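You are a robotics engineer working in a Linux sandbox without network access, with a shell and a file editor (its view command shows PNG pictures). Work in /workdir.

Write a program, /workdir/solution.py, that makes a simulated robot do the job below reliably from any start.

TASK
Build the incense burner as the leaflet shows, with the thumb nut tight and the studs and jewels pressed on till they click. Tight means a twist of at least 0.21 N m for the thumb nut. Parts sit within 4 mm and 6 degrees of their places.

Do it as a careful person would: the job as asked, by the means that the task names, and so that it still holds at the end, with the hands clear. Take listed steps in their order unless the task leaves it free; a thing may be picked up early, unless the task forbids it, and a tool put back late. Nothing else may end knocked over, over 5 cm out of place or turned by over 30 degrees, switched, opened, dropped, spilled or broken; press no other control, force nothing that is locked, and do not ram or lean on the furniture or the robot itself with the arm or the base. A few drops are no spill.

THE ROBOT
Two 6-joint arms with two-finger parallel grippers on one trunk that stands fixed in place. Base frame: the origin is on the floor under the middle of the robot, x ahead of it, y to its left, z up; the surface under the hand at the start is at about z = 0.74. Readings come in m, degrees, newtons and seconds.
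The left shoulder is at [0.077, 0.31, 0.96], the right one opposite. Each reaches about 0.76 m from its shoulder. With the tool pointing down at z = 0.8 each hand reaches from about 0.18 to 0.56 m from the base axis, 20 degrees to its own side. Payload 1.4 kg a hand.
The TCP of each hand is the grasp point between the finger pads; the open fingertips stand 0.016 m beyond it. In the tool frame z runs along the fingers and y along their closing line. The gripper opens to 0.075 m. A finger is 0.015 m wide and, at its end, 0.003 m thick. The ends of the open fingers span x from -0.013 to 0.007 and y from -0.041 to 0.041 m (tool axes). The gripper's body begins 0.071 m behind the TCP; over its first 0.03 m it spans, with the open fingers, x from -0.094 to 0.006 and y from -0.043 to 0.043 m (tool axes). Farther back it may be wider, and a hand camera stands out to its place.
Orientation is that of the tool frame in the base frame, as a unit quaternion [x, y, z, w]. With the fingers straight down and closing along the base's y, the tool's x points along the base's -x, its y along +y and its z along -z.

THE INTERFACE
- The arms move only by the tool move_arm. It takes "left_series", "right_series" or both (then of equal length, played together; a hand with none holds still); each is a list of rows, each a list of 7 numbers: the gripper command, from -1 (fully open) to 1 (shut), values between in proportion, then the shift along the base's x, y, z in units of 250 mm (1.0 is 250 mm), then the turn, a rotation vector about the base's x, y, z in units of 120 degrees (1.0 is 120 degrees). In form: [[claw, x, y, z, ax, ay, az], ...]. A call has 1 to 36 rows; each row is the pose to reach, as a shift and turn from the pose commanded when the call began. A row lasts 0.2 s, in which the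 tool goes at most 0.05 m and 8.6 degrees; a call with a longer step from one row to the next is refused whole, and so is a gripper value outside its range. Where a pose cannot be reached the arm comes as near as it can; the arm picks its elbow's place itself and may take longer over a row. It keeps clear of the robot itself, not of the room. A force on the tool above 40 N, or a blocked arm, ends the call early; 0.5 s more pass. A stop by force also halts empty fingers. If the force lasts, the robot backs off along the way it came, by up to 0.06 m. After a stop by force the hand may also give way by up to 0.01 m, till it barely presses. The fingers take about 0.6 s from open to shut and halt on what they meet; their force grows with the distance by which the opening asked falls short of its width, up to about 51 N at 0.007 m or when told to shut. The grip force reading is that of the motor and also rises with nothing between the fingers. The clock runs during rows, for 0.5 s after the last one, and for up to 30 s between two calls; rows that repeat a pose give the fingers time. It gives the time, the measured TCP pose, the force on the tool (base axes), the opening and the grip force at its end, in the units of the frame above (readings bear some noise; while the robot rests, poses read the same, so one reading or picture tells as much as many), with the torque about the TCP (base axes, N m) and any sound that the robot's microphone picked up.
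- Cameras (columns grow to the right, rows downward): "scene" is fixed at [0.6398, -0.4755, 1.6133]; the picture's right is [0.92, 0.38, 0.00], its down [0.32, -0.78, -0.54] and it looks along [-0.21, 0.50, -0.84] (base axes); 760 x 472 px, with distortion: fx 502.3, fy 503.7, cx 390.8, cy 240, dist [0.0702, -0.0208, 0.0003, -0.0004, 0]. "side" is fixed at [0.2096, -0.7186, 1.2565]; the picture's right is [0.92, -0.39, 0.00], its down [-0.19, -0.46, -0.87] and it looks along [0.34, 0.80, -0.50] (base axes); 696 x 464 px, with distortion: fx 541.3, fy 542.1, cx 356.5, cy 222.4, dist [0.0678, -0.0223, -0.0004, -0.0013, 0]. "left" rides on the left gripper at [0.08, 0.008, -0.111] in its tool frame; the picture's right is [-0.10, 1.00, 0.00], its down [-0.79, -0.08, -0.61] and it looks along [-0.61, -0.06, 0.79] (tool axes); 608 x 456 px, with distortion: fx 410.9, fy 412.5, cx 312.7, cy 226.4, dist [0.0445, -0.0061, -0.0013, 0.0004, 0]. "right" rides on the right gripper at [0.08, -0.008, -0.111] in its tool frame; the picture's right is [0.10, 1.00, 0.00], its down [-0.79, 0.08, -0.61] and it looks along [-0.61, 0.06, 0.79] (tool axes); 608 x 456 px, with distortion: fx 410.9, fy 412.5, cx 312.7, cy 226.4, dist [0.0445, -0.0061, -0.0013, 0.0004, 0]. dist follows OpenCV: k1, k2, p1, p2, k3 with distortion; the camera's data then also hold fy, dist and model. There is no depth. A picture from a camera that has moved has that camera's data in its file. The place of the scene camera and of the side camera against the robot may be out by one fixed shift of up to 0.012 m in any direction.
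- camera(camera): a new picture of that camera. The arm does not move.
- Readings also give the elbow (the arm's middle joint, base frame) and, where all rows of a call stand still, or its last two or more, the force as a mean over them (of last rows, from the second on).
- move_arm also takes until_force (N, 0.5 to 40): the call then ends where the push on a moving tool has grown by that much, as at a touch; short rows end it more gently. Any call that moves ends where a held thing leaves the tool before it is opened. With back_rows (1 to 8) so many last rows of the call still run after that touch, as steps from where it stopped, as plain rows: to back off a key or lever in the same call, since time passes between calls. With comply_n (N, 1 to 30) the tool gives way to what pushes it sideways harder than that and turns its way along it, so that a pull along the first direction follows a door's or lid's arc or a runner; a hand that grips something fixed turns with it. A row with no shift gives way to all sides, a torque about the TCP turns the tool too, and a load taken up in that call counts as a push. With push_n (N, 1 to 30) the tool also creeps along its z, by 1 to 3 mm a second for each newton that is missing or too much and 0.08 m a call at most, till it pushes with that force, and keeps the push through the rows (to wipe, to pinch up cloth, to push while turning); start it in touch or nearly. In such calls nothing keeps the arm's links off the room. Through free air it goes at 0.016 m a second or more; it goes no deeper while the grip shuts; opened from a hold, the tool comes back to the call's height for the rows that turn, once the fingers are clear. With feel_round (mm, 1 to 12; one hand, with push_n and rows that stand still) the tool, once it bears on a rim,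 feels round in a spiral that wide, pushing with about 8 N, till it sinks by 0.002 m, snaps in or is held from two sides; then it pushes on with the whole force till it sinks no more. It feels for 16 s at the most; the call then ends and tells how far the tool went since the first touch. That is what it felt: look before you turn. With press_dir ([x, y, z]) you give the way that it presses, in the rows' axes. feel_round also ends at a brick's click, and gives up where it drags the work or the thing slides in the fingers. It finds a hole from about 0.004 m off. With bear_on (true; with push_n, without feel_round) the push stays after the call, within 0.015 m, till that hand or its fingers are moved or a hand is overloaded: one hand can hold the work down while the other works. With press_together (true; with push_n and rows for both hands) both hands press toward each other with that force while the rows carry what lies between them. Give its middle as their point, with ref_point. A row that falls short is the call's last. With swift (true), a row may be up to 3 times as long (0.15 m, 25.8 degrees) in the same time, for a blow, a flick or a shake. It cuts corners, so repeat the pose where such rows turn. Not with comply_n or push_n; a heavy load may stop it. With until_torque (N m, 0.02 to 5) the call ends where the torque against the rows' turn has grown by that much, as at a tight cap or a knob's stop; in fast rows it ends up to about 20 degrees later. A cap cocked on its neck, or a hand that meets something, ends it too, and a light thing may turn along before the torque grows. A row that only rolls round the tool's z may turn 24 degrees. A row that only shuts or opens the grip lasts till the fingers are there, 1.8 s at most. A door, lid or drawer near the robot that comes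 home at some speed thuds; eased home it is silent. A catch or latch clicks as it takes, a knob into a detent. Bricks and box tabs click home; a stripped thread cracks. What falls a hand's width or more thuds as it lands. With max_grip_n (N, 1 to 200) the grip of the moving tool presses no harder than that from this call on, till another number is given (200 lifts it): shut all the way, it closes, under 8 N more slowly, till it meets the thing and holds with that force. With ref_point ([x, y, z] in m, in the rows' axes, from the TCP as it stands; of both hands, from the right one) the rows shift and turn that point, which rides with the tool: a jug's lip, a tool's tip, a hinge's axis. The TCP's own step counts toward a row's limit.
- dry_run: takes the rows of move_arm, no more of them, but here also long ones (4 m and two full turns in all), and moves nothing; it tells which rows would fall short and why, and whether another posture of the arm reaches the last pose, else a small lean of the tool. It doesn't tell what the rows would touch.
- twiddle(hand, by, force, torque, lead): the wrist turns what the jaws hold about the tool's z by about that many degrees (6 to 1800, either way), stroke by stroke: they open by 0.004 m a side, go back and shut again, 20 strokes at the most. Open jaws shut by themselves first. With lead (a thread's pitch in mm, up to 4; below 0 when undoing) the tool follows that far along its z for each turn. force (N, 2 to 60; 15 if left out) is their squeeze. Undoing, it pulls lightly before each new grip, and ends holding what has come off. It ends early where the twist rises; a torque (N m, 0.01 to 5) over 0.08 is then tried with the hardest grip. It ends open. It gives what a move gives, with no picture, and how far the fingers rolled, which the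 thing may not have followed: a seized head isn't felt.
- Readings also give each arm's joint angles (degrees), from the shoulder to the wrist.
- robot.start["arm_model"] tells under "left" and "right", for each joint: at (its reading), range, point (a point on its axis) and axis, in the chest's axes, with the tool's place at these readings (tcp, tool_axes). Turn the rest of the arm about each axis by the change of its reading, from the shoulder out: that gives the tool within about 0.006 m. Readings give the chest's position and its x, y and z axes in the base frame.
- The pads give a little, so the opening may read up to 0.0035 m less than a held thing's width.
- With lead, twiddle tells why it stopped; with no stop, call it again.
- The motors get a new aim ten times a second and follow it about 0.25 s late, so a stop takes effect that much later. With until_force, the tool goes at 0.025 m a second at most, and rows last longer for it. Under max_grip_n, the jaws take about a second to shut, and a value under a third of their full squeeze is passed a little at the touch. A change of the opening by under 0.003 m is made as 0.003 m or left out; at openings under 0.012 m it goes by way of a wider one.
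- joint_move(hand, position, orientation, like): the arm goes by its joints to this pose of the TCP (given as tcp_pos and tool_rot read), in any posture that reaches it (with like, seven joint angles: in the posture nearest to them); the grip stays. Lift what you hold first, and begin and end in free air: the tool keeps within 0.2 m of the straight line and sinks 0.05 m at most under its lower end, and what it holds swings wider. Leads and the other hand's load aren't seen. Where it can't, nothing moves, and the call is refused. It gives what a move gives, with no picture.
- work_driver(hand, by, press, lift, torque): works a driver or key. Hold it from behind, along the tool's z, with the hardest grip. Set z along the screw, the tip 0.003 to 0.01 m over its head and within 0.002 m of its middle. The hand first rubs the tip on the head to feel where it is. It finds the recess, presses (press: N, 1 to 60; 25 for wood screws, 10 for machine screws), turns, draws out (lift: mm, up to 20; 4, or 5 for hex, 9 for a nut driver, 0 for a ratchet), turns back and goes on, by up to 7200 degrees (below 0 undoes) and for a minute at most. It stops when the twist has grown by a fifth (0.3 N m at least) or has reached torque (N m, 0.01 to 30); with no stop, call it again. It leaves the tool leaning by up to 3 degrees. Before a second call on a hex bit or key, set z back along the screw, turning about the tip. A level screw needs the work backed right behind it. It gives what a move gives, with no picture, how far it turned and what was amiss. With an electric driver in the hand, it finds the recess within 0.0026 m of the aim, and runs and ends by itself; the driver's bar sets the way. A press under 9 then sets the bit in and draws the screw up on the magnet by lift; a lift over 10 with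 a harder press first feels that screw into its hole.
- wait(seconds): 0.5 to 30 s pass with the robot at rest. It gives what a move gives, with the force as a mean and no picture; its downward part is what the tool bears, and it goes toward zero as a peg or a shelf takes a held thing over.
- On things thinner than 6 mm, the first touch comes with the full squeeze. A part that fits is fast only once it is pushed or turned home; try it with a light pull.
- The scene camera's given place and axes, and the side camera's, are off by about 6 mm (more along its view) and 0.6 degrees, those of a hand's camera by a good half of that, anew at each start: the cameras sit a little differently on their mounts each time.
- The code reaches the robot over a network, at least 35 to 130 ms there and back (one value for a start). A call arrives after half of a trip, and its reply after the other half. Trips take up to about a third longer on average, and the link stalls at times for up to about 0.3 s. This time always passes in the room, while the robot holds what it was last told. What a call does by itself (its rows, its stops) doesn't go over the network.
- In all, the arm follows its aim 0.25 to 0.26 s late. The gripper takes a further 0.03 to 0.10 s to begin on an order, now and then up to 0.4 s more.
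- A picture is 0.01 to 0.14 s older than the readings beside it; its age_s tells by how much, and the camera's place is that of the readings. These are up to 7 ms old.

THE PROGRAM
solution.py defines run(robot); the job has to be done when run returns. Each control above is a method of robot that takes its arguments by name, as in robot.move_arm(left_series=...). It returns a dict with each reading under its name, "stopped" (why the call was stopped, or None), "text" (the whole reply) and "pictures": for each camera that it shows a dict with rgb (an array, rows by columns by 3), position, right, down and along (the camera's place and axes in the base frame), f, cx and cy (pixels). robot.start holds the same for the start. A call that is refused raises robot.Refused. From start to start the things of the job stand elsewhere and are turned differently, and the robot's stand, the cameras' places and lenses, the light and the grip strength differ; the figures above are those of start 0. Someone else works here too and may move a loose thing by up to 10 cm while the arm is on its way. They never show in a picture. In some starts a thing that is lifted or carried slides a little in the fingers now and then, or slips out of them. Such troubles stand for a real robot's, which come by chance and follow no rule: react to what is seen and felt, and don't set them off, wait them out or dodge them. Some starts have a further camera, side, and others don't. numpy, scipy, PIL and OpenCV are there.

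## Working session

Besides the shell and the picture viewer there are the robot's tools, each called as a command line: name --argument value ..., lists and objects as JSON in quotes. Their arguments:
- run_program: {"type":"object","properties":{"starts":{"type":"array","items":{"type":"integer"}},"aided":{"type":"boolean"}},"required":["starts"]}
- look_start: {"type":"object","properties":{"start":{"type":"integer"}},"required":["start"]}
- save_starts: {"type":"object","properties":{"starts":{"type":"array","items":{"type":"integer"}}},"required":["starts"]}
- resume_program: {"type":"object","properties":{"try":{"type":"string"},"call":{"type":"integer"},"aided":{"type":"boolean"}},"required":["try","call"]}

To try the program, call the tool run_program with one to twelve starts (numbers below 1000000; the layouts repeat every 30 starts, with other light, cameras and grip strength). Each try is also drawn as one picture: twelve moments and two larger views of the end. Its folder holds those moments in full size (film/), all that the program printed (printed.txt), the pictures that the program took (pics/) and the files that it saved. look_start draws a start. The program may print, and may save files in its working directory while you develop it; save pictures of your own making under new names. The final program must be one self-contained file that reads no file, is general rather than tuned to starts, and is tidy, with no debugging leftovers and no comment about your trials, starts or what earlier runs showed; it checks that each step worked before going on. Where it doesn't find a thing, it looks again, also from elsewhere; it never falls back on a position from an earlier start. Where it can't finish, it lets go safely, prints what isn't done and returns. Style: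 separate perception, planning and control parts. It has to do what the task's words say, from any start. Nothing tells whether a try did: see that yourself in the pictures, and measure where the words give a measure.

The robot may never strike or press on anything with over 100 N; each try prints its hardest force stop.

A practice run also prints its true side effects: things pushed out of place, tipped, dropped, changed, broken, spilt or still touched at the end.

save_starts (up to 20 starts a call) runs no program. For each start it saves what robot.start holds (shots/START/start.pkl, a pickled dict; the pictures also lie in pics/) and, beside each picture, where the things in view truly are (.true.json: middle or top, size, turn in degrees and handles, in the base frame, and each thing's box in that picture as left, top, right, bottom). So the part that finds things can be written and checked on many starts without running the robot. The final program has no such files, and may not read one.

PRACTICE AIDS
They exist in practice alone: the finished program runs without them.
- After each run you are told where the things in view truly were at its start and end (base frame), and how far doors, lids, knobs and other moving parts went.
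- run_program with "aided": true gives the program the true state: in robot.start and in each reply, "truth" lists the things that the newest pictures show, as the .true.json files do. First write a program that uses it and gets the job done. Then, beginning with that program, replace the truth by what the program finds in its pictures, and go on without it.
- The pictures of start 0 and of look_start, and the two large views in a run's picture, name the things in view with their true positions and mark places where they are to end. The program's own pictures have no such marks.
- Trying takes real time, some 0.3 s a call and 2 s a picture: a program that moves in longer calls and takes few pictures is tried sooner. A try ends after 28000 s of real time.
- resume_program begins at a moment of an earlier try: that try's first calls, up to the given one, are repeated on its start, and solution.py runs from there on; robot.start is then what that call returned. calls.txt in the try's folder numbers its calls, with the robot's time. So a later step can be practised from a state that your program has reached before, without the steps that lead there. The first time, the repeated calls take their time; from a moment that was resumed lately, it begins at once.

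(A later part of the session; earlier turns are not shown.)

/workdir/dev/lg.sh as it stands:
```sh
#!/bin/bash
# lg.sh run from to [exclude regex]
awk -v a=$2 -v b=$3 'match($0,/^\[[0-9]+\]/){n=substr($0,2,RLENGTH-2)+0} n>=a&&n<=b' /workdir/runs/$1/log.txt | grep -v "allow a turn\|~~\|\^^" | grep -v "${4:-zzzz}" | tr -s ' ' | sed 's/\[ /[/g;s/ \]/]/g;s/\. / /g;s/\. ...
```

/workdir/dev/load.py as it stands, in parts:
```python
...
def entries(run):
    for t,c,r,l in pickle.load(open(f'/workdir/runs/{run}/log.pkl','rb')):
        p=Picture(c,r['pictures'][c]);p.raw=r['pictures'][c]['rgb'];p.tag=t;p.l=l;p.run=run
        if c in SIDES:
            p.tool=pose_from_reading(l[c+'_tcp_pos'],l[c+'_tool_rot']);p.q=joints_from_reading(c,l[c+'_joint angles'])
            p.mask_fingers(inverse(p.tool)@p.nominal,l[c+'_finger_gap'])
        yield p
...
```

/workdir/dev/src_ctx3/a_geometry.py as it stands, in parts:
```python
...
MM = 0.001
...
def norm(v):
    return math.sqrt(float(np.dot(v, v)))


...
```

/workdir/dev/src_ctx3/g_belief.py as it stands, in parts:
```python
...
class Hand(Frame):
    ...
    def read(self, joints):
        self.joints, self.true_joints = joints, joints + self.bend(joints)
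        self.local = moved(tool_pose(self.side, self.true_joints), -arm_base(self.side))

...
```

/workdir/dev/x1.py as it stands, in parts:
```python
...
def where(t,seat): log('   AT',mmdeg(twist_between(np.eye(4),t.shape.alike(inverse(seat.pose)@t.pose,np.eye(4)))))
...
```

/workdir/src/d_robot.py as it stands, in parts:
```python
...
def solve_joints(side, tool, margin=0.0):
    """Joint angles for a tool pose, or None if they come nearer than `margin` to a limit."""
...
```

run_program --starts '[9,44]'

```text
start 9: the program ran to its end; ended at 363 s after 262 calls; force stops 0; side effects: bu flare is still touched; picture: runs/014_start9/film.png
truly, at the start (base frame, m): burner foot middle [0.532, 0.075, 0.822], turned 72.0 degrees; brass band middle [0.328, 0.464, 0.745], turned -146.0 degrees; turned bead middle [0.425, 0.387, 0.756], turned -173.0 degrees; brass band middle [0.584, 0.482, 0.745], turned 14.0 degrees; flared neck middle [0.656, 0.347, 0.752], turned 65.0 degrees; square capital middle [0.582, 0.231, 0.753], turned -105.0 degrees; thick washer middle [0.439, 0.231, 0.743], turned 123.0 degrees; burner body middle [0.643, -0.101, 0.79], turned -105.0 degrees; brass liner middle [0.605, -0.319, 0.758], turned -39.0 degrees; iron grate middle [0.479, -0.246, 0.75], turned 95.0 degrees; pierced lid middle [0.487, -0.345, 0.766], turned -153.0 degrees; thumb nut middle [0.524, 0.341, 0.747], turned 148.0 degrees; brass corner stud middle [0.488, -0.039, 0.749], turned 180.0 degrees; red jewel middle [0.429, 0.321, 0.746], turned 170.0 degrees; brass corner stud middle [0.398, 0.066, 0.749], turned -49.0 degrees; red jewel middle [0.295, 0.222, 0.746], turned -143.0 degrees
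truly, at the end (base frame, m): burner foot middle [0.333, 0.061, 0.822], turned 90.0 degrees; brass band middle [0.334, 0.061, 0.789], turned 61.0 degrees; turned bead middle [0.333, 0.06, 0.81], turned -143.0 degrees; brass band middle [0.334, 0.061, 0.831], turned -30.0 degrees; flared neck middle [0.335, 0.063, 0.925], turned 82.0 degrees; square capital middle [0.582, 0.231, 0.753], turned -105.0 degrees; thick washer middle [0.439, 0.231, 0.743], turned 123.0 degrees; burner body middle [0.643, -0.101, 0.79], turned -105.0 degrees; brass liner middle [0.605, -0.319, 0.758], turned -39.0 degrees; iron grate middle [0.479, -0.246, 0.75], turned 95.0 degrees; pierced lid middle [0.487, -0.345, 0.766], turned -153.0 degrees; thumb nut middle [0.524, 0.341, 0.747], turned 148.0 degrees; brass corner stud middle [0.488, -0.039, 0.749], turned 180.0 degrees; red jewel middle [0.429, 0.321, 0.746], turned 170.0 degrees; brass corner stud middle [0.374, 0.201, 0.749], turned -14.0 degrees; red jewel middle [0.295, 0.222, 0.746], turned -143.0 degrees
crashed

start 44: the program ran to its end; ended at 320 s after 238 calls; force stops 0; side effects: none; picture: runs/014_start44/film.png
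truly, at the start (base frame, m): burner foot middle [0.5, 0.068, 0.822], turned -90.0 degrees; brass band middle [0.549, 0.289, 0.745], turned -155.0 degrees; turned bead middle [0.319, 0.404, 0.756], turned 169.0 degrees; brass band middle [0.417, 0.266, 0.745], turned 1.0 degrees; flared neck middle [0.359, 0.162, 0.752], turned 53.0 degrees; square capital middle [0.499, 0.47, 0.753], turned 12.0 degrees; thick washer middle [0.489, 0.205, 0.743], turned -5.0 degrees; burner body middle [0.608, -0.087, 0.79], turned -84.0 degrees; brass liner middle [0.503, -0.324, 0.758], turned 79.0 degrees; iron grate middle [0.636, -0.22, 0.75], turned -148.0 degrees; pierced lid middle [0.488, -0.092, 0.766], turned -95.0 degrees; thumb nut middle [0.518, 0.378, 0.747], turned 53.0 degrees; brass corner stud middle [0.469, -0.209, 0.749], turned -178.0 degrees; red jewel middle [0.388, -0.015, 0.746], turned -27.0 degrees; brass corner stud middle [0.653, 0.092, 0.749], turned 51.0 degrees; red jewel middle [0.606, 0.073, 0.746], turned -5.0 degrees
truly, at the end (base frame, m): burner foot middle [0.33, 0.09, 0.822], turned -90.0 degrees; brass band middle [0.331, 0.09, 0.831], turned 174.0 degrees; turned bead middle [0.33, 0.089, 0.81], turned -175.0 degrees; brass band middle [0.331, 0.088, 0.789], turned 61.0 degrees; flared neck middle [0.331, 0.089, 0.848], turned 41.0 degrees; square capital middle [0.33, 0.089, 0.873], turned 0.0 degrees; thick washer middle [0.33, 0.09, 0.889], turned -36.0 degrees; burner body middle [0.608, -0.087, 0.79], turned -84.0 degrees; brass liner middle [0.503, -0.324, 0.758], turned 79.0 degrees; iron grate middle [0.636, -0.22, 0.75], turned -148.0 degrees; pierced lid middle [0.488, -0.092, 0.766], turned -95.0 degrees; thumb nut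 middle [0.518, 0.378, 0.747], turned 53.0 degrees; brass corner stud middle [0.469, -0.209, 0.749], turned -178.0 degrees; red jewel middle [0.388, -0.015, 0.746], turned -27.0 degrees; brass corner stud middle [0.653, 0.092, 0.749], turned 51.0 degrees; red jewel middle [0.606, 0.073, 0.746], turned -5.0 degrees
```

```bash
cd /workdir && N=110 W=130 dev/lg.sh 014_start44 0 999 "nudge\|  fit\|gap \|hover"; tail -12 runs/014_start9/log.txt | cut -c1-150
```

```text
[25] ## survey [('stud', 8), ('nut', 2), ('band', 2)] []
[25] ## move neck left cost 0.0 tilt -5 [357 162 752] to [420 360 740] 
[41] ## move jewel right cost 0.0 tilt 10 [287 119 746] to [400 -280 740] 
[60] ## move foot left cost 0.3 tilt 20 [499 68 822] to [330 90 740] 
[78] ## move band left cost 1.1 tilt -20 [416 266 745] to [329 90 784] 
[87] ## fit band left cost 1.3 tilt -39 [-14 34 123 24 -39 -84]
[89] look band AT [4.8 1.1 36.9 0.1 -0.2 -0] F [-1.0, 1.2, 0.1]
[91] look band AT [-2 -1.6 4.8 -14.4 3.1 0] F [0.3, -0.4, -0.1]
[94] sink band AT [0.4 -1.1 -2 -0.3 -0.2 0] F [-0.1, 1.4, 0.3]
[96] rub band AT [0.5 -0.5 -5 0.1 0.2 -0] F [1.4, 0.0, 1.0]
[97] sink band AT [0.4 -0.7 -11.6 -0 -0 0] F [-0.2, -0.4, -0.6]
[98] look band AT [0.2 -0.2 -11.7 0.8 -0.2 -0] F [-0.2, -0.4, -0.6]
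[100] look band AT [0.6 -0.7 -93 0.1 0.3 0] F [0.8, -0.8, -0.4]
[102] look band AT [0.4 -1.1 -98.1 -1.2 -0 0] F [-1.3, 0.6, 2.9]
[105] ## DONE band [0.3 -1.1 0.7 0.1 -0 -0] cpu 27
[105] ## move bead left cost 0.7 tilt -15 [318 405 756] to [329 90 794] 
[114] ## fit bead left cost 0.6 tilt -16 [-25 33 106 47 -15 -65]
[116] look bead AT [3 1.8 39.4 0.1 -0.9 0] F [0.1, 0.2, 0.3]
[118] look bead AT [0.8 0.6 4.5 -0 0.1 0] F [-1.6, 0.8, 0.0]
[121] sink bead AT [0.1 -0.4 -6 0 0.1 0] F [0.3, 1.5, -0.1]
[122] sink bead AT [0.6 -0 -14.4 0 0.1 -0] F [-0.3, -0.1, 0.3]
[123] look bead AT [-0.4 -0.1 -14.5 0.1 0.2 -0] F [-0.3, -0.1, 0.3]
[125] look bead AT [-0.6 -0.5 -84.3 0.1 -0 0] F [-0.6, -1.2, 0.1]
[127] look bead AT [0.2 -0.9 -89.1 1.4 -2.9 0] F [2.9, -0.7, 2.4]
[130] ## DONE bead [-0.4 -1 0.3 0.3 -0.1 -0] cpu 30
[130] ## move band left cost 0.3 tilt 5 [548 290 745] to [330 90 826] 
[139] ## fit band left cost 0.1 tilt 4 [-37 26 103 46 2 -18]
[141] look band AT [2.1 0.9 39.3 -0.1 -0.2 0] F [1.7, -1.1, -1.4]
[144] look band AT [-0.7 -0.4 4.4 0.2 0.1 -0] F [-0.6, 0.3, 0.2]
[146] sink band AT [0 -0.9 -2.5 0.1 0.1 -0] F [0.4, 0.1, 0.0]
[148] rub band AT [-0.8 -0.3 -7.2 0.4 0.4 -0] F [-3.2, 1.7, -0.7]
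[149] sink band AT [0.7 -0.2 -13.1 0.4 0.3 -0] F [0.6, 0.0, 0.4]
[150] look band AT [0.3 -0.5 -13.3 0.5 0.3 0] F [0.6, 0.0, 0.4]
[152] look band AT [-0 -0.4 -51.6 -0.3 -0.3 -0] F [0.0, 0.2, -0.3]
[154] look band AT [0.2 0.1 -56.6 -0.2 -0.3 -0] F [-1.5, 1.2, 2.4]
[157] ## DONE band [0.7 0.1 1 -0 -0.4 -0] cpu 33
[157] ## move neck left cost 0.1 tilt 0 [420 360 752] to [330 90 836] 
[169] ## fit neck left cost 0.0 tilt 0 [-38 29 95 55 0 -4]
[171] look neck AT [0.9 -1.7 37.6 -0.5 -0 0] F [-3.0, 2.6, 0.0]
[173] look neck AT [-0.2 0.6 5.9 0 -0.4 -0] F [1.5, 0.4, 0.6]
[176] sink neck AT [0.6 0.3 -4.9 0.1 0.1 -0] F [-0.3, -0.6, 0.4]
[178] rub neck AT [1.5 0.9 -7.2 0.4 0.3 0] F [1.7, -1.8, 0.2]
[179] sink neck AT [1.2 0.6 -14.7 0.1 0.2 -0] F [0.5, 0.1, -0.3]
[180] look neck AT [1.1 0.4 -15 0.1 0.2 -0] F [0.5, 0.1, -0.3]
[182] look neck AT [0.5 0.7 -40.9 0.1 0.2 0] F [0.1, 1.0, 0.8]
[184] look neck AT [0.5 -0.1 -47.7 0 -0.1 -0] F [2.1, -1.4, 5.4]
[187] ## DONE neck [0.7 0.1 -0.3 0.3 -0.1 -0] cpu 35
[187] ## move capital left cost 0.1 tilt 5 [497 471 753] to [329 92 860] 
[197] ## fit capital left cost 0.1 tilt 5 [-36 22 99 54 3 -32]
[199] look capital AT [2 0.5 37.3 0.3 -0.2 0.1] F [4.2, -1.5, 1.4]
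[202] look capital AT [0.4 1.1 4.2 -0 0.3 -0.4] F [-4.2, 4.1, -2.0]
[204] sink capital AT [0.6 -0.5 -5 -0.3 -0.4 0.2] F [1.2, 1.1, -0.9]
[205] sink capital AT [0.8 -0.6 -13.8 -0.3 -0.6 0.2] F [-0.4, 0.3, 0.2]
[206] look capital AT [0.3 -0.7 -13.8 -0.1 -0.6 -0.3] F [-0.4, 0.3, 0.2]
[208] look capital AT [0.3 -0.5 -24.1 0 -0.2 -0.2] F [-1.8, 2.0, 0.7]
[211] ## DONE capital [0.3 -0.4 -0.6 -0.4 0.2 -0.1] cpu 37
[211] ## move washer left cost 0.3 tilt 0 [488 206 743] to [329 91 886] 
[220] ## fit washer left cost 0.3 tilt -1 [-40 28 87 65 2 9]
[222] look washer AT [1.9 -0.6 16.5 -1 -0.4 0] F [1.1, -0.7, 1.6]
[224] look washer AT [1 1.2 6 -0.1 -0.1 -0] F [-0.4, 0.7, 0.3]
[229] sink washer AT [0.5 0.3 -4.6 0.2 -0 -0] F [-1.1, 0.1, -0.4]
[231] rub washer AT [0.6 1.3 -8.3 0.5 0.2 -0] F [1.8, -1.2, 0.8]
[232] sink washer AT [1.1 0.6 -13.9 0.3 -0.1 0] F [0.1, -0.4, 0.3]
[233] look washer AT [1 -0.6 -13.8 0.1 -0.1 -0] F [0.1, -0.4, 0.3]
[235] look washer AT [-0.4 1.2 -17.2 1.8 -1.4 -0] F [-1.9, 1.0, 1.4]
[238] ## DONE washer [-0.6 0.8 0.9 -0.2 -0.2 0] cpu 39
[238] cpu 39
    seats.remove(self.fill(step, seats))
                 ~~~~~~~~~^^^^^^^^^^^^^
  File "solution.py", line 2368, in <lambda>
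    old=getattr(cls,name);setattr(cls,name,lambda s,*a,**k:f(old,s,*a,**k))
                                                           ~^^^^^^^^^^^^^^
  File "solution.py", line 2386, in _
    r=old(s,*a,**k)
  File "solution.py", line 2337, in fill
    raise Setback(f'the {step.name} could not be fitted: {setback}')
<run_path>.Setback: the neck could not be fitted: the foot is not where it was

[262] cpu 54
```

```bash
cd /workdir && N=60 W=130 dev/lg.sh 014_start9 0 999 "nudge\|  fit\|gap \|hover\|look"; n=$(grep -m1 "fit neck" runs/014_start9/log.txt | tr -d '[' | cut -d']' -f1); N=22 W=130 dev/lg.sh 014_start9 $n 999 "nudge"; ls runs/014_start9/pics | tail -45 | head -8; N=12 dev/lg.sh 014_start44 89 94
```

```text
[25] ## survey [('stud', 7), ('jewel', 7), ('jewel', 6), ('jewel', 5), ('jewel', 5)] []
[25] ## move stud left cost 9.1 tilt 50 [405 68 747] to [379 200 750] 
[27] ## SETBACK the stud is not where it was
[27] ## move stud left cost 0.6 tilt -10 [403 65 749] to [379 200 750] 
[39] ## SETBACK the stud is not in the fingers
[41] ## move stud left cost 0.6 tilt 0 [403 65 749] to [379 200 750] 
[57] ## move foot left cost 0.8 tilt 25 [541 74 822] to [340 60 740] 
[75] ## SETBACK the foot is not where it was
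[75] ## move band left cost 1.7 tilt -20 [334 465 745] to [341 61 784] 
[84] ## fit band left cost 1.1 tilt -21 [-27 40 100 47 -18 -68]
[92] sink band AT [0.3 -0.5 -4.8 -0.1 0.1 -0] F [-0.4, 0.1, -1.2]
[94] rub band AT [1.4 -0.2 -6.5 -0 0.2 -0] F [-5.1, 1.3, -1.5]
[95] sink band AT [0.8 0.3 -13.5 -0.2 0.2 0] F [-0.2, 1.6, -0.4]
[101] rub band AT [-0.7 -0.7 -97.2 -4.7 -2 -0] F [-1.0, 0.6, 2.3]
[104] rub band AT [-0.6 -0.4 -95.9 -0.9 0.2 0] F [2.6, -0.2, 4.1]
[107] rub band AT [-0.5 -0.5 -95.9 1 1.1 0] F [0.6, 2.1, 5.6]
[110] rub band AT [-1 -0.2 -96.2 1 1.3 0] F [2.4, 2.9, 7.9]
[110] ## SETBACK the band does not go down
[112] ## fit band left cost 1.4 tilt -31 [-63 47 92 53 31 56]
[121] sink band AT [-0.1 -0.7 -5.5 0.1 0.3 0] F [-0.2, 0.2, -0.2]
[122] sink band AT [0.4 -0.4 -14.2 0.2 0.4 0] F [-0.1, -0.6, -0.6]
[130] ## DONE band [0.1 -0.8 0.6 0 0 0] cpu 31
[130] ## move bead left cost 0.8 tilt -15 [431 387 756] to [340 60 794] 
[141] ## fit bead left cost 0.6 tilt -16 [-29 35 102 47 -13 -70]
[153] sink bead AT [-0.8 -0.5 -2.7 -0.4 0.2 0] F [0.2, 1.0, 0.1]
[155] rub bead AT [-0.5 0.8 -6.8 -0.1 -0.2 -0] F [-2.7, 0.4, -1.1]
[156] sink bead AT [-0.9 -0.5 -12.2 -0.5 0 0] F [-0.9, -0.1, 0.6]
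[164] ## DONE bead [-0.5 0.2 0.6 -0.3 -0.3 0] cpu 34
[164] ## move band left cost 1.1 tilt 20 [589 482 745] to [341 61 826] 
[174] ## fit band left cost 0.1 tilt 19 [-44 18 116 26 6 -10]
[184] sink band AT [0.7 0.4 -4.3 -0.1 0.1 -0] F [0.2, -1.0, -0.1]
[186] rub band AT [0.8 -0.6 -5.9 0.2 -0.1 0] F [0.3, -1.9, -0.7]
[187] sink band AT [0.3 -0.4 -11.5 -0.1 0.1 -0] F [-0.9, 0.1, -0.5]
[195] ## DONE band [-0.1 -0.8 0.6 -0.2 0 -0] cpu 36
[195] ## move neck left cost 2.0 tilt 30 [661 348 752] to [341 61 836] 
[207] ## fit neck left cost 0.0 tilt 30 [-43 8 126 15 1 5]
[210] ## SETBACK the foot is not where it was
[210] ## fit neck left cost 0.2 tilt 30 [-45 9 125 15 10 -10]
[212] ## SETBACK the foot is not where it was
[212] ## move neck right cost 1.1 tilt 20 [336 60 930] to [380 -360 740] 
[213] ## SETBACK a pose is out of the right arm's reach
[213] ## move foot right cost 2.8 tilt 35 [629 -228 822] to [340 60 740] 
[216] ## SETBACK the foot is not where it was
[216] ## fit neck left cost 0.6 tilt 30 [-41 9 125 16 -7 20]
[219] ## SETBACK the foot is not where it was
[219] ## fit neck left cost 0.6 tilt 30 [-50 17 113 35 29 -59]
[222] ## SETBACK the foot is not where it was
[222] ## fit neck left cost 0.6 tilt 30 [-38 11 122 21 -15 36]
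[225] ## SETBACK the foot is not where it was
[225] ## fit neck left cost 0.3 tilt 30 [-38 11 122 21 -15 36]
[227] ## SETBACK the foot is not where it was
[227] ## move neck right cost 2.3 tilt 30 [342 55 934] to [300 -100 740] 
[228] ## SETBACK a pose is out of the right arm's reach
[228] ## move foot right cost 1.1 tilt 20 [405 -424 822] to [340 60 740] 
[231] ## SETBACK the foot is not where it was
[231] ## fit neck left cost 0.3 tilt 30 [-41 9 125 16 -6 19]
[234] ## SETBACK the foot is not where it was
[234] ## fit neck left cost 1.2 tilt 30 [-41 9 125 16 -6 19]
[237] ## SETBACK the foot is not where it was
[237] ## fit neck left cost 0.2 tilt 30 [-41 9 125 16 -6 19]
[207] fit left neck n188 sup 0.73 surprise 0.3 [0.2 0 -0.1 -0 -0 0]
[207] fit left neck n188 sup 0.73 surprise 0.2 [0.5 -0 -0.3 -0 -0.1 0]
[207] ## fit neck left cost 0.0 tilt 30 [-43 8 126 15 1 5]
[209] fit left foot None
[209] fit left foot None
[209] fit left foot n53 sup 0.34 surprise 2.6 [-3.8 -7.6 6.9 -0.5 -0.3 8.5]
[209] fit left foot n71 sup 0.35 surprise 2.1 [-5.4 4.1 6.8 -0.4 -0.2 -1]
[209] fit left foot n119 sup 0.29 surprise 3.6 [-12.6 11.5 -9.9 0.4 0.4 17.1]
[210] fit scene foot n316 sup 0.15 surprise 2.0 [16.7 18.5 -0.2 -0 -0 1.4]
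[210] fit scene foot n192 sup 0.31 surprise 3.3 [-19.2 -23.2 0.3 -0 0.1 15.1]
[210] fit scene foot n328 sup 0.15 surprise 1.0 [-5 7.8 0 -0 -0 4.8]
[210] ## SETBACK the foot is not where it was
[210] ## fit neck left cost 0.2 tilt 30 [-45 9 125 15 10 -10]
[212] fit left foot None
[212] fit left foot None
[212] fit left foot n71 sup 0.17 surprise 0.8 [-1.1 -2.9 1 0.1 -0.1 -4.4]
[212] fit left foot n83 sup 0.23 surprise 2.3 [10.4 20.1 -4.9 0 0.4 -6.4]
[212] fit left foot n63 sup 0.48 surprise 1.7 [18.7 4.8 1.3 0.2 -0.4 -5.1]
[212] ## SETBACK the foot is not where it was
[212] ## move neck right cost 1.1 tilt 20 [336 60 930] to [380 -360 740] 
[213] ## SETBACK a pose is out of the right arm's reach
[213] ## move foot right cost 2.8 tilt 35 [629 -228 822] to [340 60 740] 
258_left.png
261_right.json
261_right.png
262_scene.json
262_scene.png
264_left.json
264_left.png
265_scene.json
[89] fit left foot n201 sup 0.78 surprise 0.6 [0.7 -0.3 -0.4 0.1 -0.2 -0.1]
[89] fit left foot n201 sup 0.77 surprise 0.5 [0.7 -0.3 -0.5 0.1 -0.2 -0.1]
[89] fit left band n165 sup 0.70 surprise 1.0 [-0.1 -0.2 -0.3 -0.6 -0.1 -0]
[89] fit left band n193 sup 0.78 surprise 2.0 [-0.5 -1.9 -1.2 -15.1 3.6 0]
[89] look band AT [4.8 1.1 36.9 0.1 -0.2 -0] F [-1.0, 1.2, 0.1]
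[90] nudge l [4.8 1.1 31.9] -> [-0.8 -0.3 1 0.1 -0.3 -0] F [0.3, -0.4, -0.1]
[90] hover band AT [-0.7 -0.3 6 0.1 -0.3 0] F [0.3, -0.4, -0.1]
[91] fit left foot n183 sup 0.72 surprise 1.9 [0.4 -0.8 0.1 -0.2 0.3 -0]
[91] fit left foot n183 sup 0.72 surprise 1.2 [0.4 -0.8 -0 -0.2 0.3 -0]
[91] fit left band n162 sup 0.64 surprise 1.0 [-0.2 -0.2 -0.3 -0.1 0.1 -0]
[91] fit left band n192 sup 0.72 surprise 1.9 [-0.4 -1.7 -1 -14.6 3.5 -0.1]
[91] look band AT [-2 -1.6 4.8 -14.4 3.1 0] F [0.3, -0.4, -0.1]
```

```bash
cd /workdir && cat dev/mont.py; ls runs/014_start9/pics | grep png | tr '\n' ' ' | cut -c300-900; python dev/mont.py dev/v.png 5 1 - runs/014_start44/ov/00{86,87,89,91}_band.jpg runs/014_start44/ov/0{102_band,105_band,224_washer,224_foot,238_washer}.jpg runs/014_start9/ov/0{075_foot,103_band,109_band,03*_stud}.jpg
```

```text
import sys,cv2,numpy as np
# usage: mont.py out cols scale crop(x0,y0,x1,y1|-) files...
out,cols,sc,crop=sys.argv[1],int(sys.argv[2]),float(sys.argv[3]),sys.argv[4]
ims=[]
for f in sys.argv[5:]:
    im=cv2.imread(f)
    if crop!='-':
        x0,y0,x1,y1=map(int,crop.split(',')); im=im[y0:y1,x0:x1]
    im=cv2.resize(im,None,fx=sc,fy=sc,interpolation=cv2.INTER_CUBIC if sc>1 else cv2.INTER_AREA)
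    cv2.putText(im,f.split('/')[-1][:-4],(3,14),0,0.5,(0,255,255),1)
    ims.append(im)
h=max(i.shape[0] for i in ims); w=max(i.shape[1] for i in ims)
ims=[cv2.copyMakeBorder(i,0,h-i.shape[0],0,w-i.shape[1],0) for i in ims]
while len(ims)%cols: ims.append(np.zeros_like(ims[0]))
cv2.imwrite(out,np.vstack([np.hstack(ims[i:i+cols]) for i in range(0,len(ims),cols)]))
eft.png 069_left.png 071_left.png 074_left.png 077_left.png 081_left.png 083_left.png 089_left.png 090_scene.png 092_left.png 095_left.png 098_left.png 100_left.png 103_left.png 105_left.png 115_left.png 117_left.png 119_left.png 123_left.png 126_left.png 130_left.png 137_left.png 140_left.png 146_left.png 149_left.png 151_left.png 154_left.png 158_left.png 160_left.png 164_left.png 166_left.png 169_left.png 172_left.png 184_left.png 186_left.png 188_left.png 191_left.png 194_left.png 196_left.png 199_left.png 202_left.png 206_left.png 209_left.png 218_left.png 220_left.png 222_left.png 225_lef[ WARN:0@0.007] global loadsave.cpp:275 findDecoder imread_('runs/014_start44/ov/0086_band.jpg'): can't open/read file: check file path/integrity
Traceback (most recent call last):
  File "/workdir/dev/mont.py", line 9, in <module>
    im=cv2.resize(im,None,fx=sc,fy=sc,interpolation=cv2.INTER_CUBIC if sc>1 else cv2.INTER_AREA)
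cv2.error: OpenCV(4.12.0) /io/opencv/modules/imgproc/src/resize.cpp:4208: error: (-215:Assertion failed) !ssize.empty() in function 'resize'
```

View /workdir/dev/v.png

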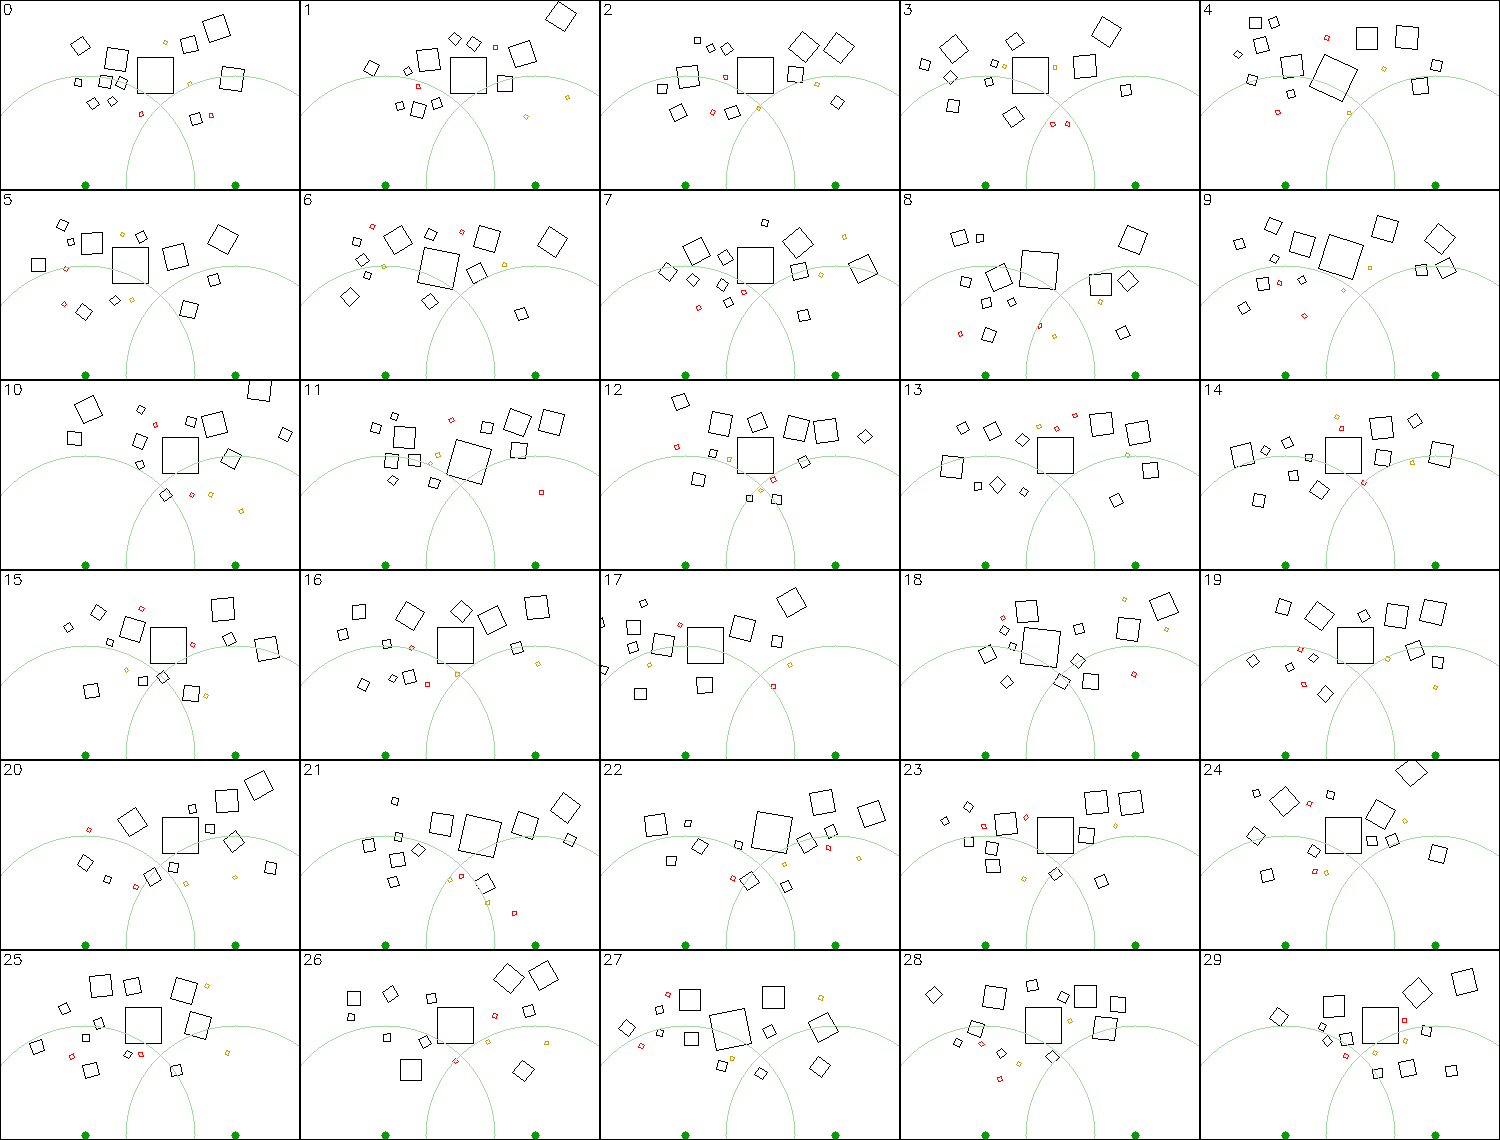

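```bash
cd /workdir && cat > dev/v.py <<'E'
# usage: v.py cols run:item,item ...   item = CALL (raw picture, rotated upright) | CALL_name (overlay) 
import sys,glob,os,cv2,numpy as np
def raw(run,n):
    d=f'/workdir/runs/{run}';f=glob.glob(f'{d}/raw/{n:04d}_*.jpg')
    if not f:
        calls=[int(l.split()[0]) for l in open(d+'/calls.txt') if 'camera' in l]
        fs=[f for f in sorted(glob.glob(d+'/pics/*.png')) if not os.path.basename(f).startswith('000')];f=[fs[calls.index(n)]]
    im=cv2.imread(f[0]);im=(255*(im/255.)**.75).astype(np.uint8)
    if 'left' in f[0] or 'right' in f[0]: im=im[::-1,::-1].copy()
    s=float(os.environ.get('H',320))/im.shape[0];im=cv2.resize(im,None,fx=s,fy=s,interpolation=cv2.INTER_AREA)
    cv2.putText(im,f'{run} {n}',(3,14),0,.5,(0,255,255),1);return im
ims=[]
for a in sys.argv[2:]:
    run,items=a.split(':');run=os.path.basename(glob.glob(f'/workdir/runs/{run.replace("s","_start")}')[0])
    for it in items.split(','):
        if '_' in it:
            n,name=it.split('_');ims+=[cv2.imread(f) for f in sorted(glob.glob(f'/workdir/runs/{run}/ov/{int(n):04d}_{name}*.jpg'))[:1]]
        else:
            try: ims.append(raw(run,int(it)))
            except Exception as e: print('no',it)
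cols=int(sys.argv[1]);h=max(i.shape[0] for i in ims)
rows=[np.hstack([cv2.copyMakeBorder(i,0,h-i.shape[0],0,0,0) for i in ims[k:k+cols]]) for k in range(0,len(ims),cols)];w=max(r.shape[1] for r in rows)
cv2.imwrite('/workdir/dev/v.png',np.vstack([cv2.copyMakeBorder(r,0,0,0,w-r.shape[1],0) for r in rows]))
E
python dev/v.py 4 014s44:91_band,224_washer,224 014s9:75,209,109,35_stud,29_stud,31_stud; N=30 dev/lg.sh 014_start9 27 41;  N=30 dev/lg.sh 014_start9 66 75
```

```text
[27] fit left stud n182 sup 0.32 surprise 0.9 [-1.3 -1.1 0.3 0 -0 1.1]
[27] fit left stud n182 sup 0.33 surprise 1.1 [-1.6 -1.2 -0 0.1 -0 6.4]
[27] ## SETBACK the stud is not where it was
[27] ## move stud left cost 0.6 tilt -10 [403 65 749] to [379 200 750] 
[30] fit left stud n163 sup 0.67 surprise 0.9 [1.1 0 0.9 0.2 -0.5 0.3]
[30] fit left stud n162 sup 0.67 surprise 0.5 [1.6 -0.4 0.3 0.6 -0.7 0.6]
[31] nudge l [-0.2 3.1 21.9] -> [0.4 -0.3 4 0 -0.4 -0.1] F [-0.8, -0.1, 0.8]
[32] fit left stud n168 sup 0.70 surprise 0.5 [0.1 -0.4 -0.1 0 -0.1 0.1]
[32] fit left stud n169 sup 0.70 surprise 0.4 [0.3 -0.5 -0.2 0.5 -0.5 0.5]
[33] nudge l [1.1 1.4 14] -> [-0.4 0.1 -1.9 0.1 0.1 -0.1] F [-0.8, 0.9, 0.5]
[34] nudge l [-0.4 0.1 -1.9] -> [-0.4 -0.1 -1.7 0.1 0.1 0.2] F [0.7, 0.4, 0.2]
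[35] nudge l [-0.4 -0.1 -1.7] -> [-0.7 -0.1 -1.4 0.1 0.1 0.2] F [1.8, -1.4, -2.3]
[36] nudge l [-0.7 -0.1 -1.4] -> [-0.7 0.2 -1.3 -0.1 0.3 -0.2] F [-0.5, -0.3, -0.9]
[37] nudge l [-0.7 0.2 -1.3] -> [-0.6 -0.2 -1.1 0.1 0.1 -0.1] F [0.7, 1.1, -1.6]
[38] nudge l [-0.6 -0.2 -1.1] -> [-0.4 0.1 -0.9 0.1 0.2 -0.2] F [1.2, 0.1, -1.2]
[39] gap l 0.0 -> 12.5 55.9
[39] ## SETBACK the stud is not in the fingers
[40] gap l 18.4 -> 18.3 0.2
[41] nudge l [-2.5 -4.4 -33.9] -> [-0.8 0.4 -1.2 -0.1 -0.1 0.3] F [-0.2, -0.6, -0.6]
[41] ## move stud left cost 0.6 tilt 0 [403 65 749] to [379 200 750] 
[66] nudge l [-0 -0 -17.6] -> [1.2 -1.1 0.5 0 -0.1 -0.1] F [3.1, -1.9, -3.0]
[67] fit left foot n192 sup 0.64 surprise 0.5 [0 -0.1 0.1 0 0 0]
[67] fit left foot n192 sup 0.64 surprise 0.3 [-0.3 0.1 0.7 0.1 0.3 0]
[69] fit left foot n192 sup 0.74 surprise 0.8 [0.1 -0 0.2 0 0 0]
[69] fit left foot n192 sup 0.74 surprise 0.1 [-0.1 -0 0.3 0 0.1 0]
[70] nudge l [-1 1.2 66.4] -> [-0.9 1.3 4.6 0.2 -0.4 0.1] F [-0.1, -0.8, -3.4]
[71] nudge l [-0.9 1.3 11.6] -> [0.1 1.3 3.4 -0.4 -0.4 -0.1] F [-1.5, 0.5, -0.5]
[72] gap l 21.8 -> 21.8 0.2
[73] nudge l [0 -0.2 -66.5] -> [2.8 -2.3 -0.3 -0.2 -0.5 0] F [-0.5, -0.7, -1.1]
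[74] fit left foot None
[74] fit left foot None
[74] fit left foot n339 sup 0.13 surprise 1.5 [-9.6 -1 1.7 0.5 0.1 2.5]
[75] fit scene foot n341 sup 0.15 surprise 1.4 [16.7 -5.5 -0.1 -0 -0 0.4]
[75] fit scene foot n415 sup 0.17 surprise 1.3 [9.7 -6.7 -0 0 0 -6.4]
[75] fit scene foot n246 sup 0.28 surprise 2.7 [-19.4 5.2 0.1 0 0.1 15]
[75] ## SETBACK the foot is not where it was
[75] ## move band left cost 1.7 tilt -20 [334 465 745] to [341 61 784] 
```

View /workdir/dev/v.png

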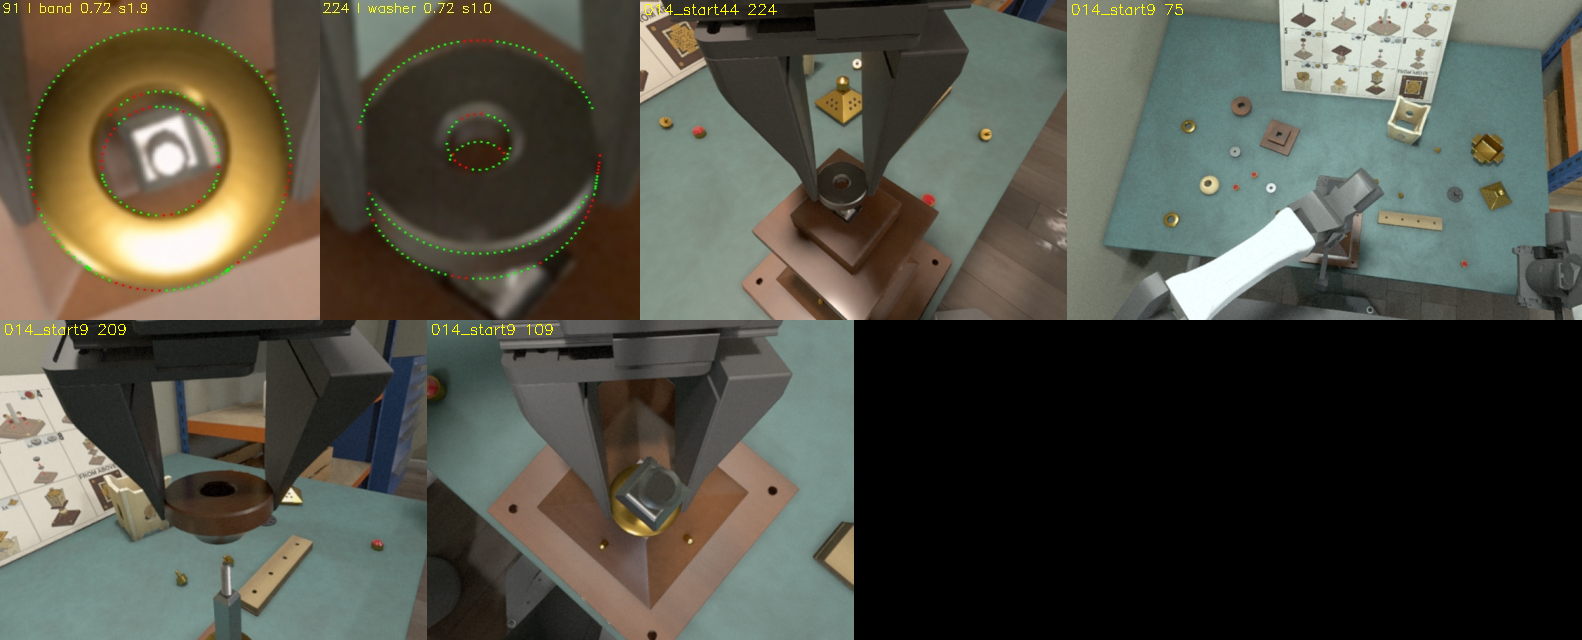

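```bash
cd /workdir && python dev/v.py 5 014s44:114_bead,139_band,169_neck,197_capital,220_washer 014s9:207_neck,174_band,141_bead,32_stud 014s44:60_jewel,50_jewel,51_jewel,52_jewel; cat > dev/t11.py <<'E'
exec(open('/workdir/dev/load.py').read())
rows=[]
for f in glob.glob('runs/01[0124]*/moves.pkl'):
    M=pickle.load(open(f,'rb'));last={}
    for side,a0,r0,a1,r1,n,fn,F in M:
        q=[solve_joints(side,T,-30) for T in (a0,r0,a1,r1)]
        if any(x is None for x in q): continue
        d=(a1-a0)[:3,3]/MM;g=(r1-r0)[:3,3]/MM
        if norm(d)>.05:
            if side in last and fn in('nudge','glide'): rows.append((d,g,q[2]-q[0],q[3]-q[1],last[side],n,norm(F)))
            last[side]=np.where(abs(q[3]-q[1])>.06,np.sign(q[3]-q[1]),last.get(side,0))
for j in range(6):
    print('joint',j,end=' ')
    for lo,hi in((0,.15),(.15,.3),(.3,.6),(.6,1.5),(1.5,6)):
        for same in(1,-1):
            v=np.array([(r[3][j]-r[2][j])*np.sign(r[2][j]) for r in rows if lo<abs(r[2][j])<hi and r[4][j]*np.sign(r[2][j])==same and r[6]<2.5])
            print('%5.2f±%.2f'%(np.median(v),1.48*np.median(abs(v-np.median(v)))) if len(v)>3 else '    -     ',end=' ')
        print('|',end='')
    print()
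for lo,hi in((0,1),(1,2),(2,4),(4,8),(8,20),(20,200)):
    v=np.array([r[1]-r[0] for r in rows if lo<norm(r[0])<hi and r[6]<2.5]);print(lo,hi,len(v),v.std(0))
E
python dev/t11.py
```

```text
joint 0  0.00±0.09 -0.01±0.08 |-0.02±0.09 -0.06±0.08 |-0.02±0.18 -0.16±0.15 | 0.01±0.13 -0.07±0.08 |-0.00±0.17 -0.28±0.08 |
joint 1  0.05±0.19 -0.08±0.09 |-0.09±0.22 -0.18±0.08 |-0.07±0.22 -0.25±0.24 |-0.12±0.25 -0.63±0.31 |-0.12±0.29 -0.65±0.27 |
joint 2 -0.01±0.38 -0.08±0.18 |-0.03±0.32 -0.17±0.27 | 0.17±0.33 -0.06±0.26 | 0.02±0.32 -0.19±0.39 |-0.01±0.29 -0.20±0.32 |
joint 3  0.06±0.37 -0.01±0.18 | 0.09±0.22 -0.08±0.27 | 0.13±0.31 -0.11±0.35 |-0.15±0.50 -0.28±0.31 |-0.03±0.32 -0.32±0.54 |
joint 4 -0.01±0.08 -0.04±0.09 |-0.01±0.24 -0.00±0.21 |-0.05±0.18 -0.14±0.15 |-0.12±0.23 -0.52±0.20 |-0.03±0.32 -0.32±0.15 |
joint 5 -0.02±0.11 -0.03±0.09 | 0.08±0.14 -0.05±0.21 | 0.01±0.20 -0.12±0.15 | 0.00±0.41  0.05±0.32 |-0.03±0.24 -0.16±0.11 |
0 1 18 [0.44 0.42 0.77]
1 2 46 [0.61 0.57 1.22]
2 4 31 [0.84 0.92 1.49]
4 8 12 [1.82 2.29 5.22]
8 20 64 [0.96 0.76 2.36]
20 200 110 [1.7  1.46 4.65]
```

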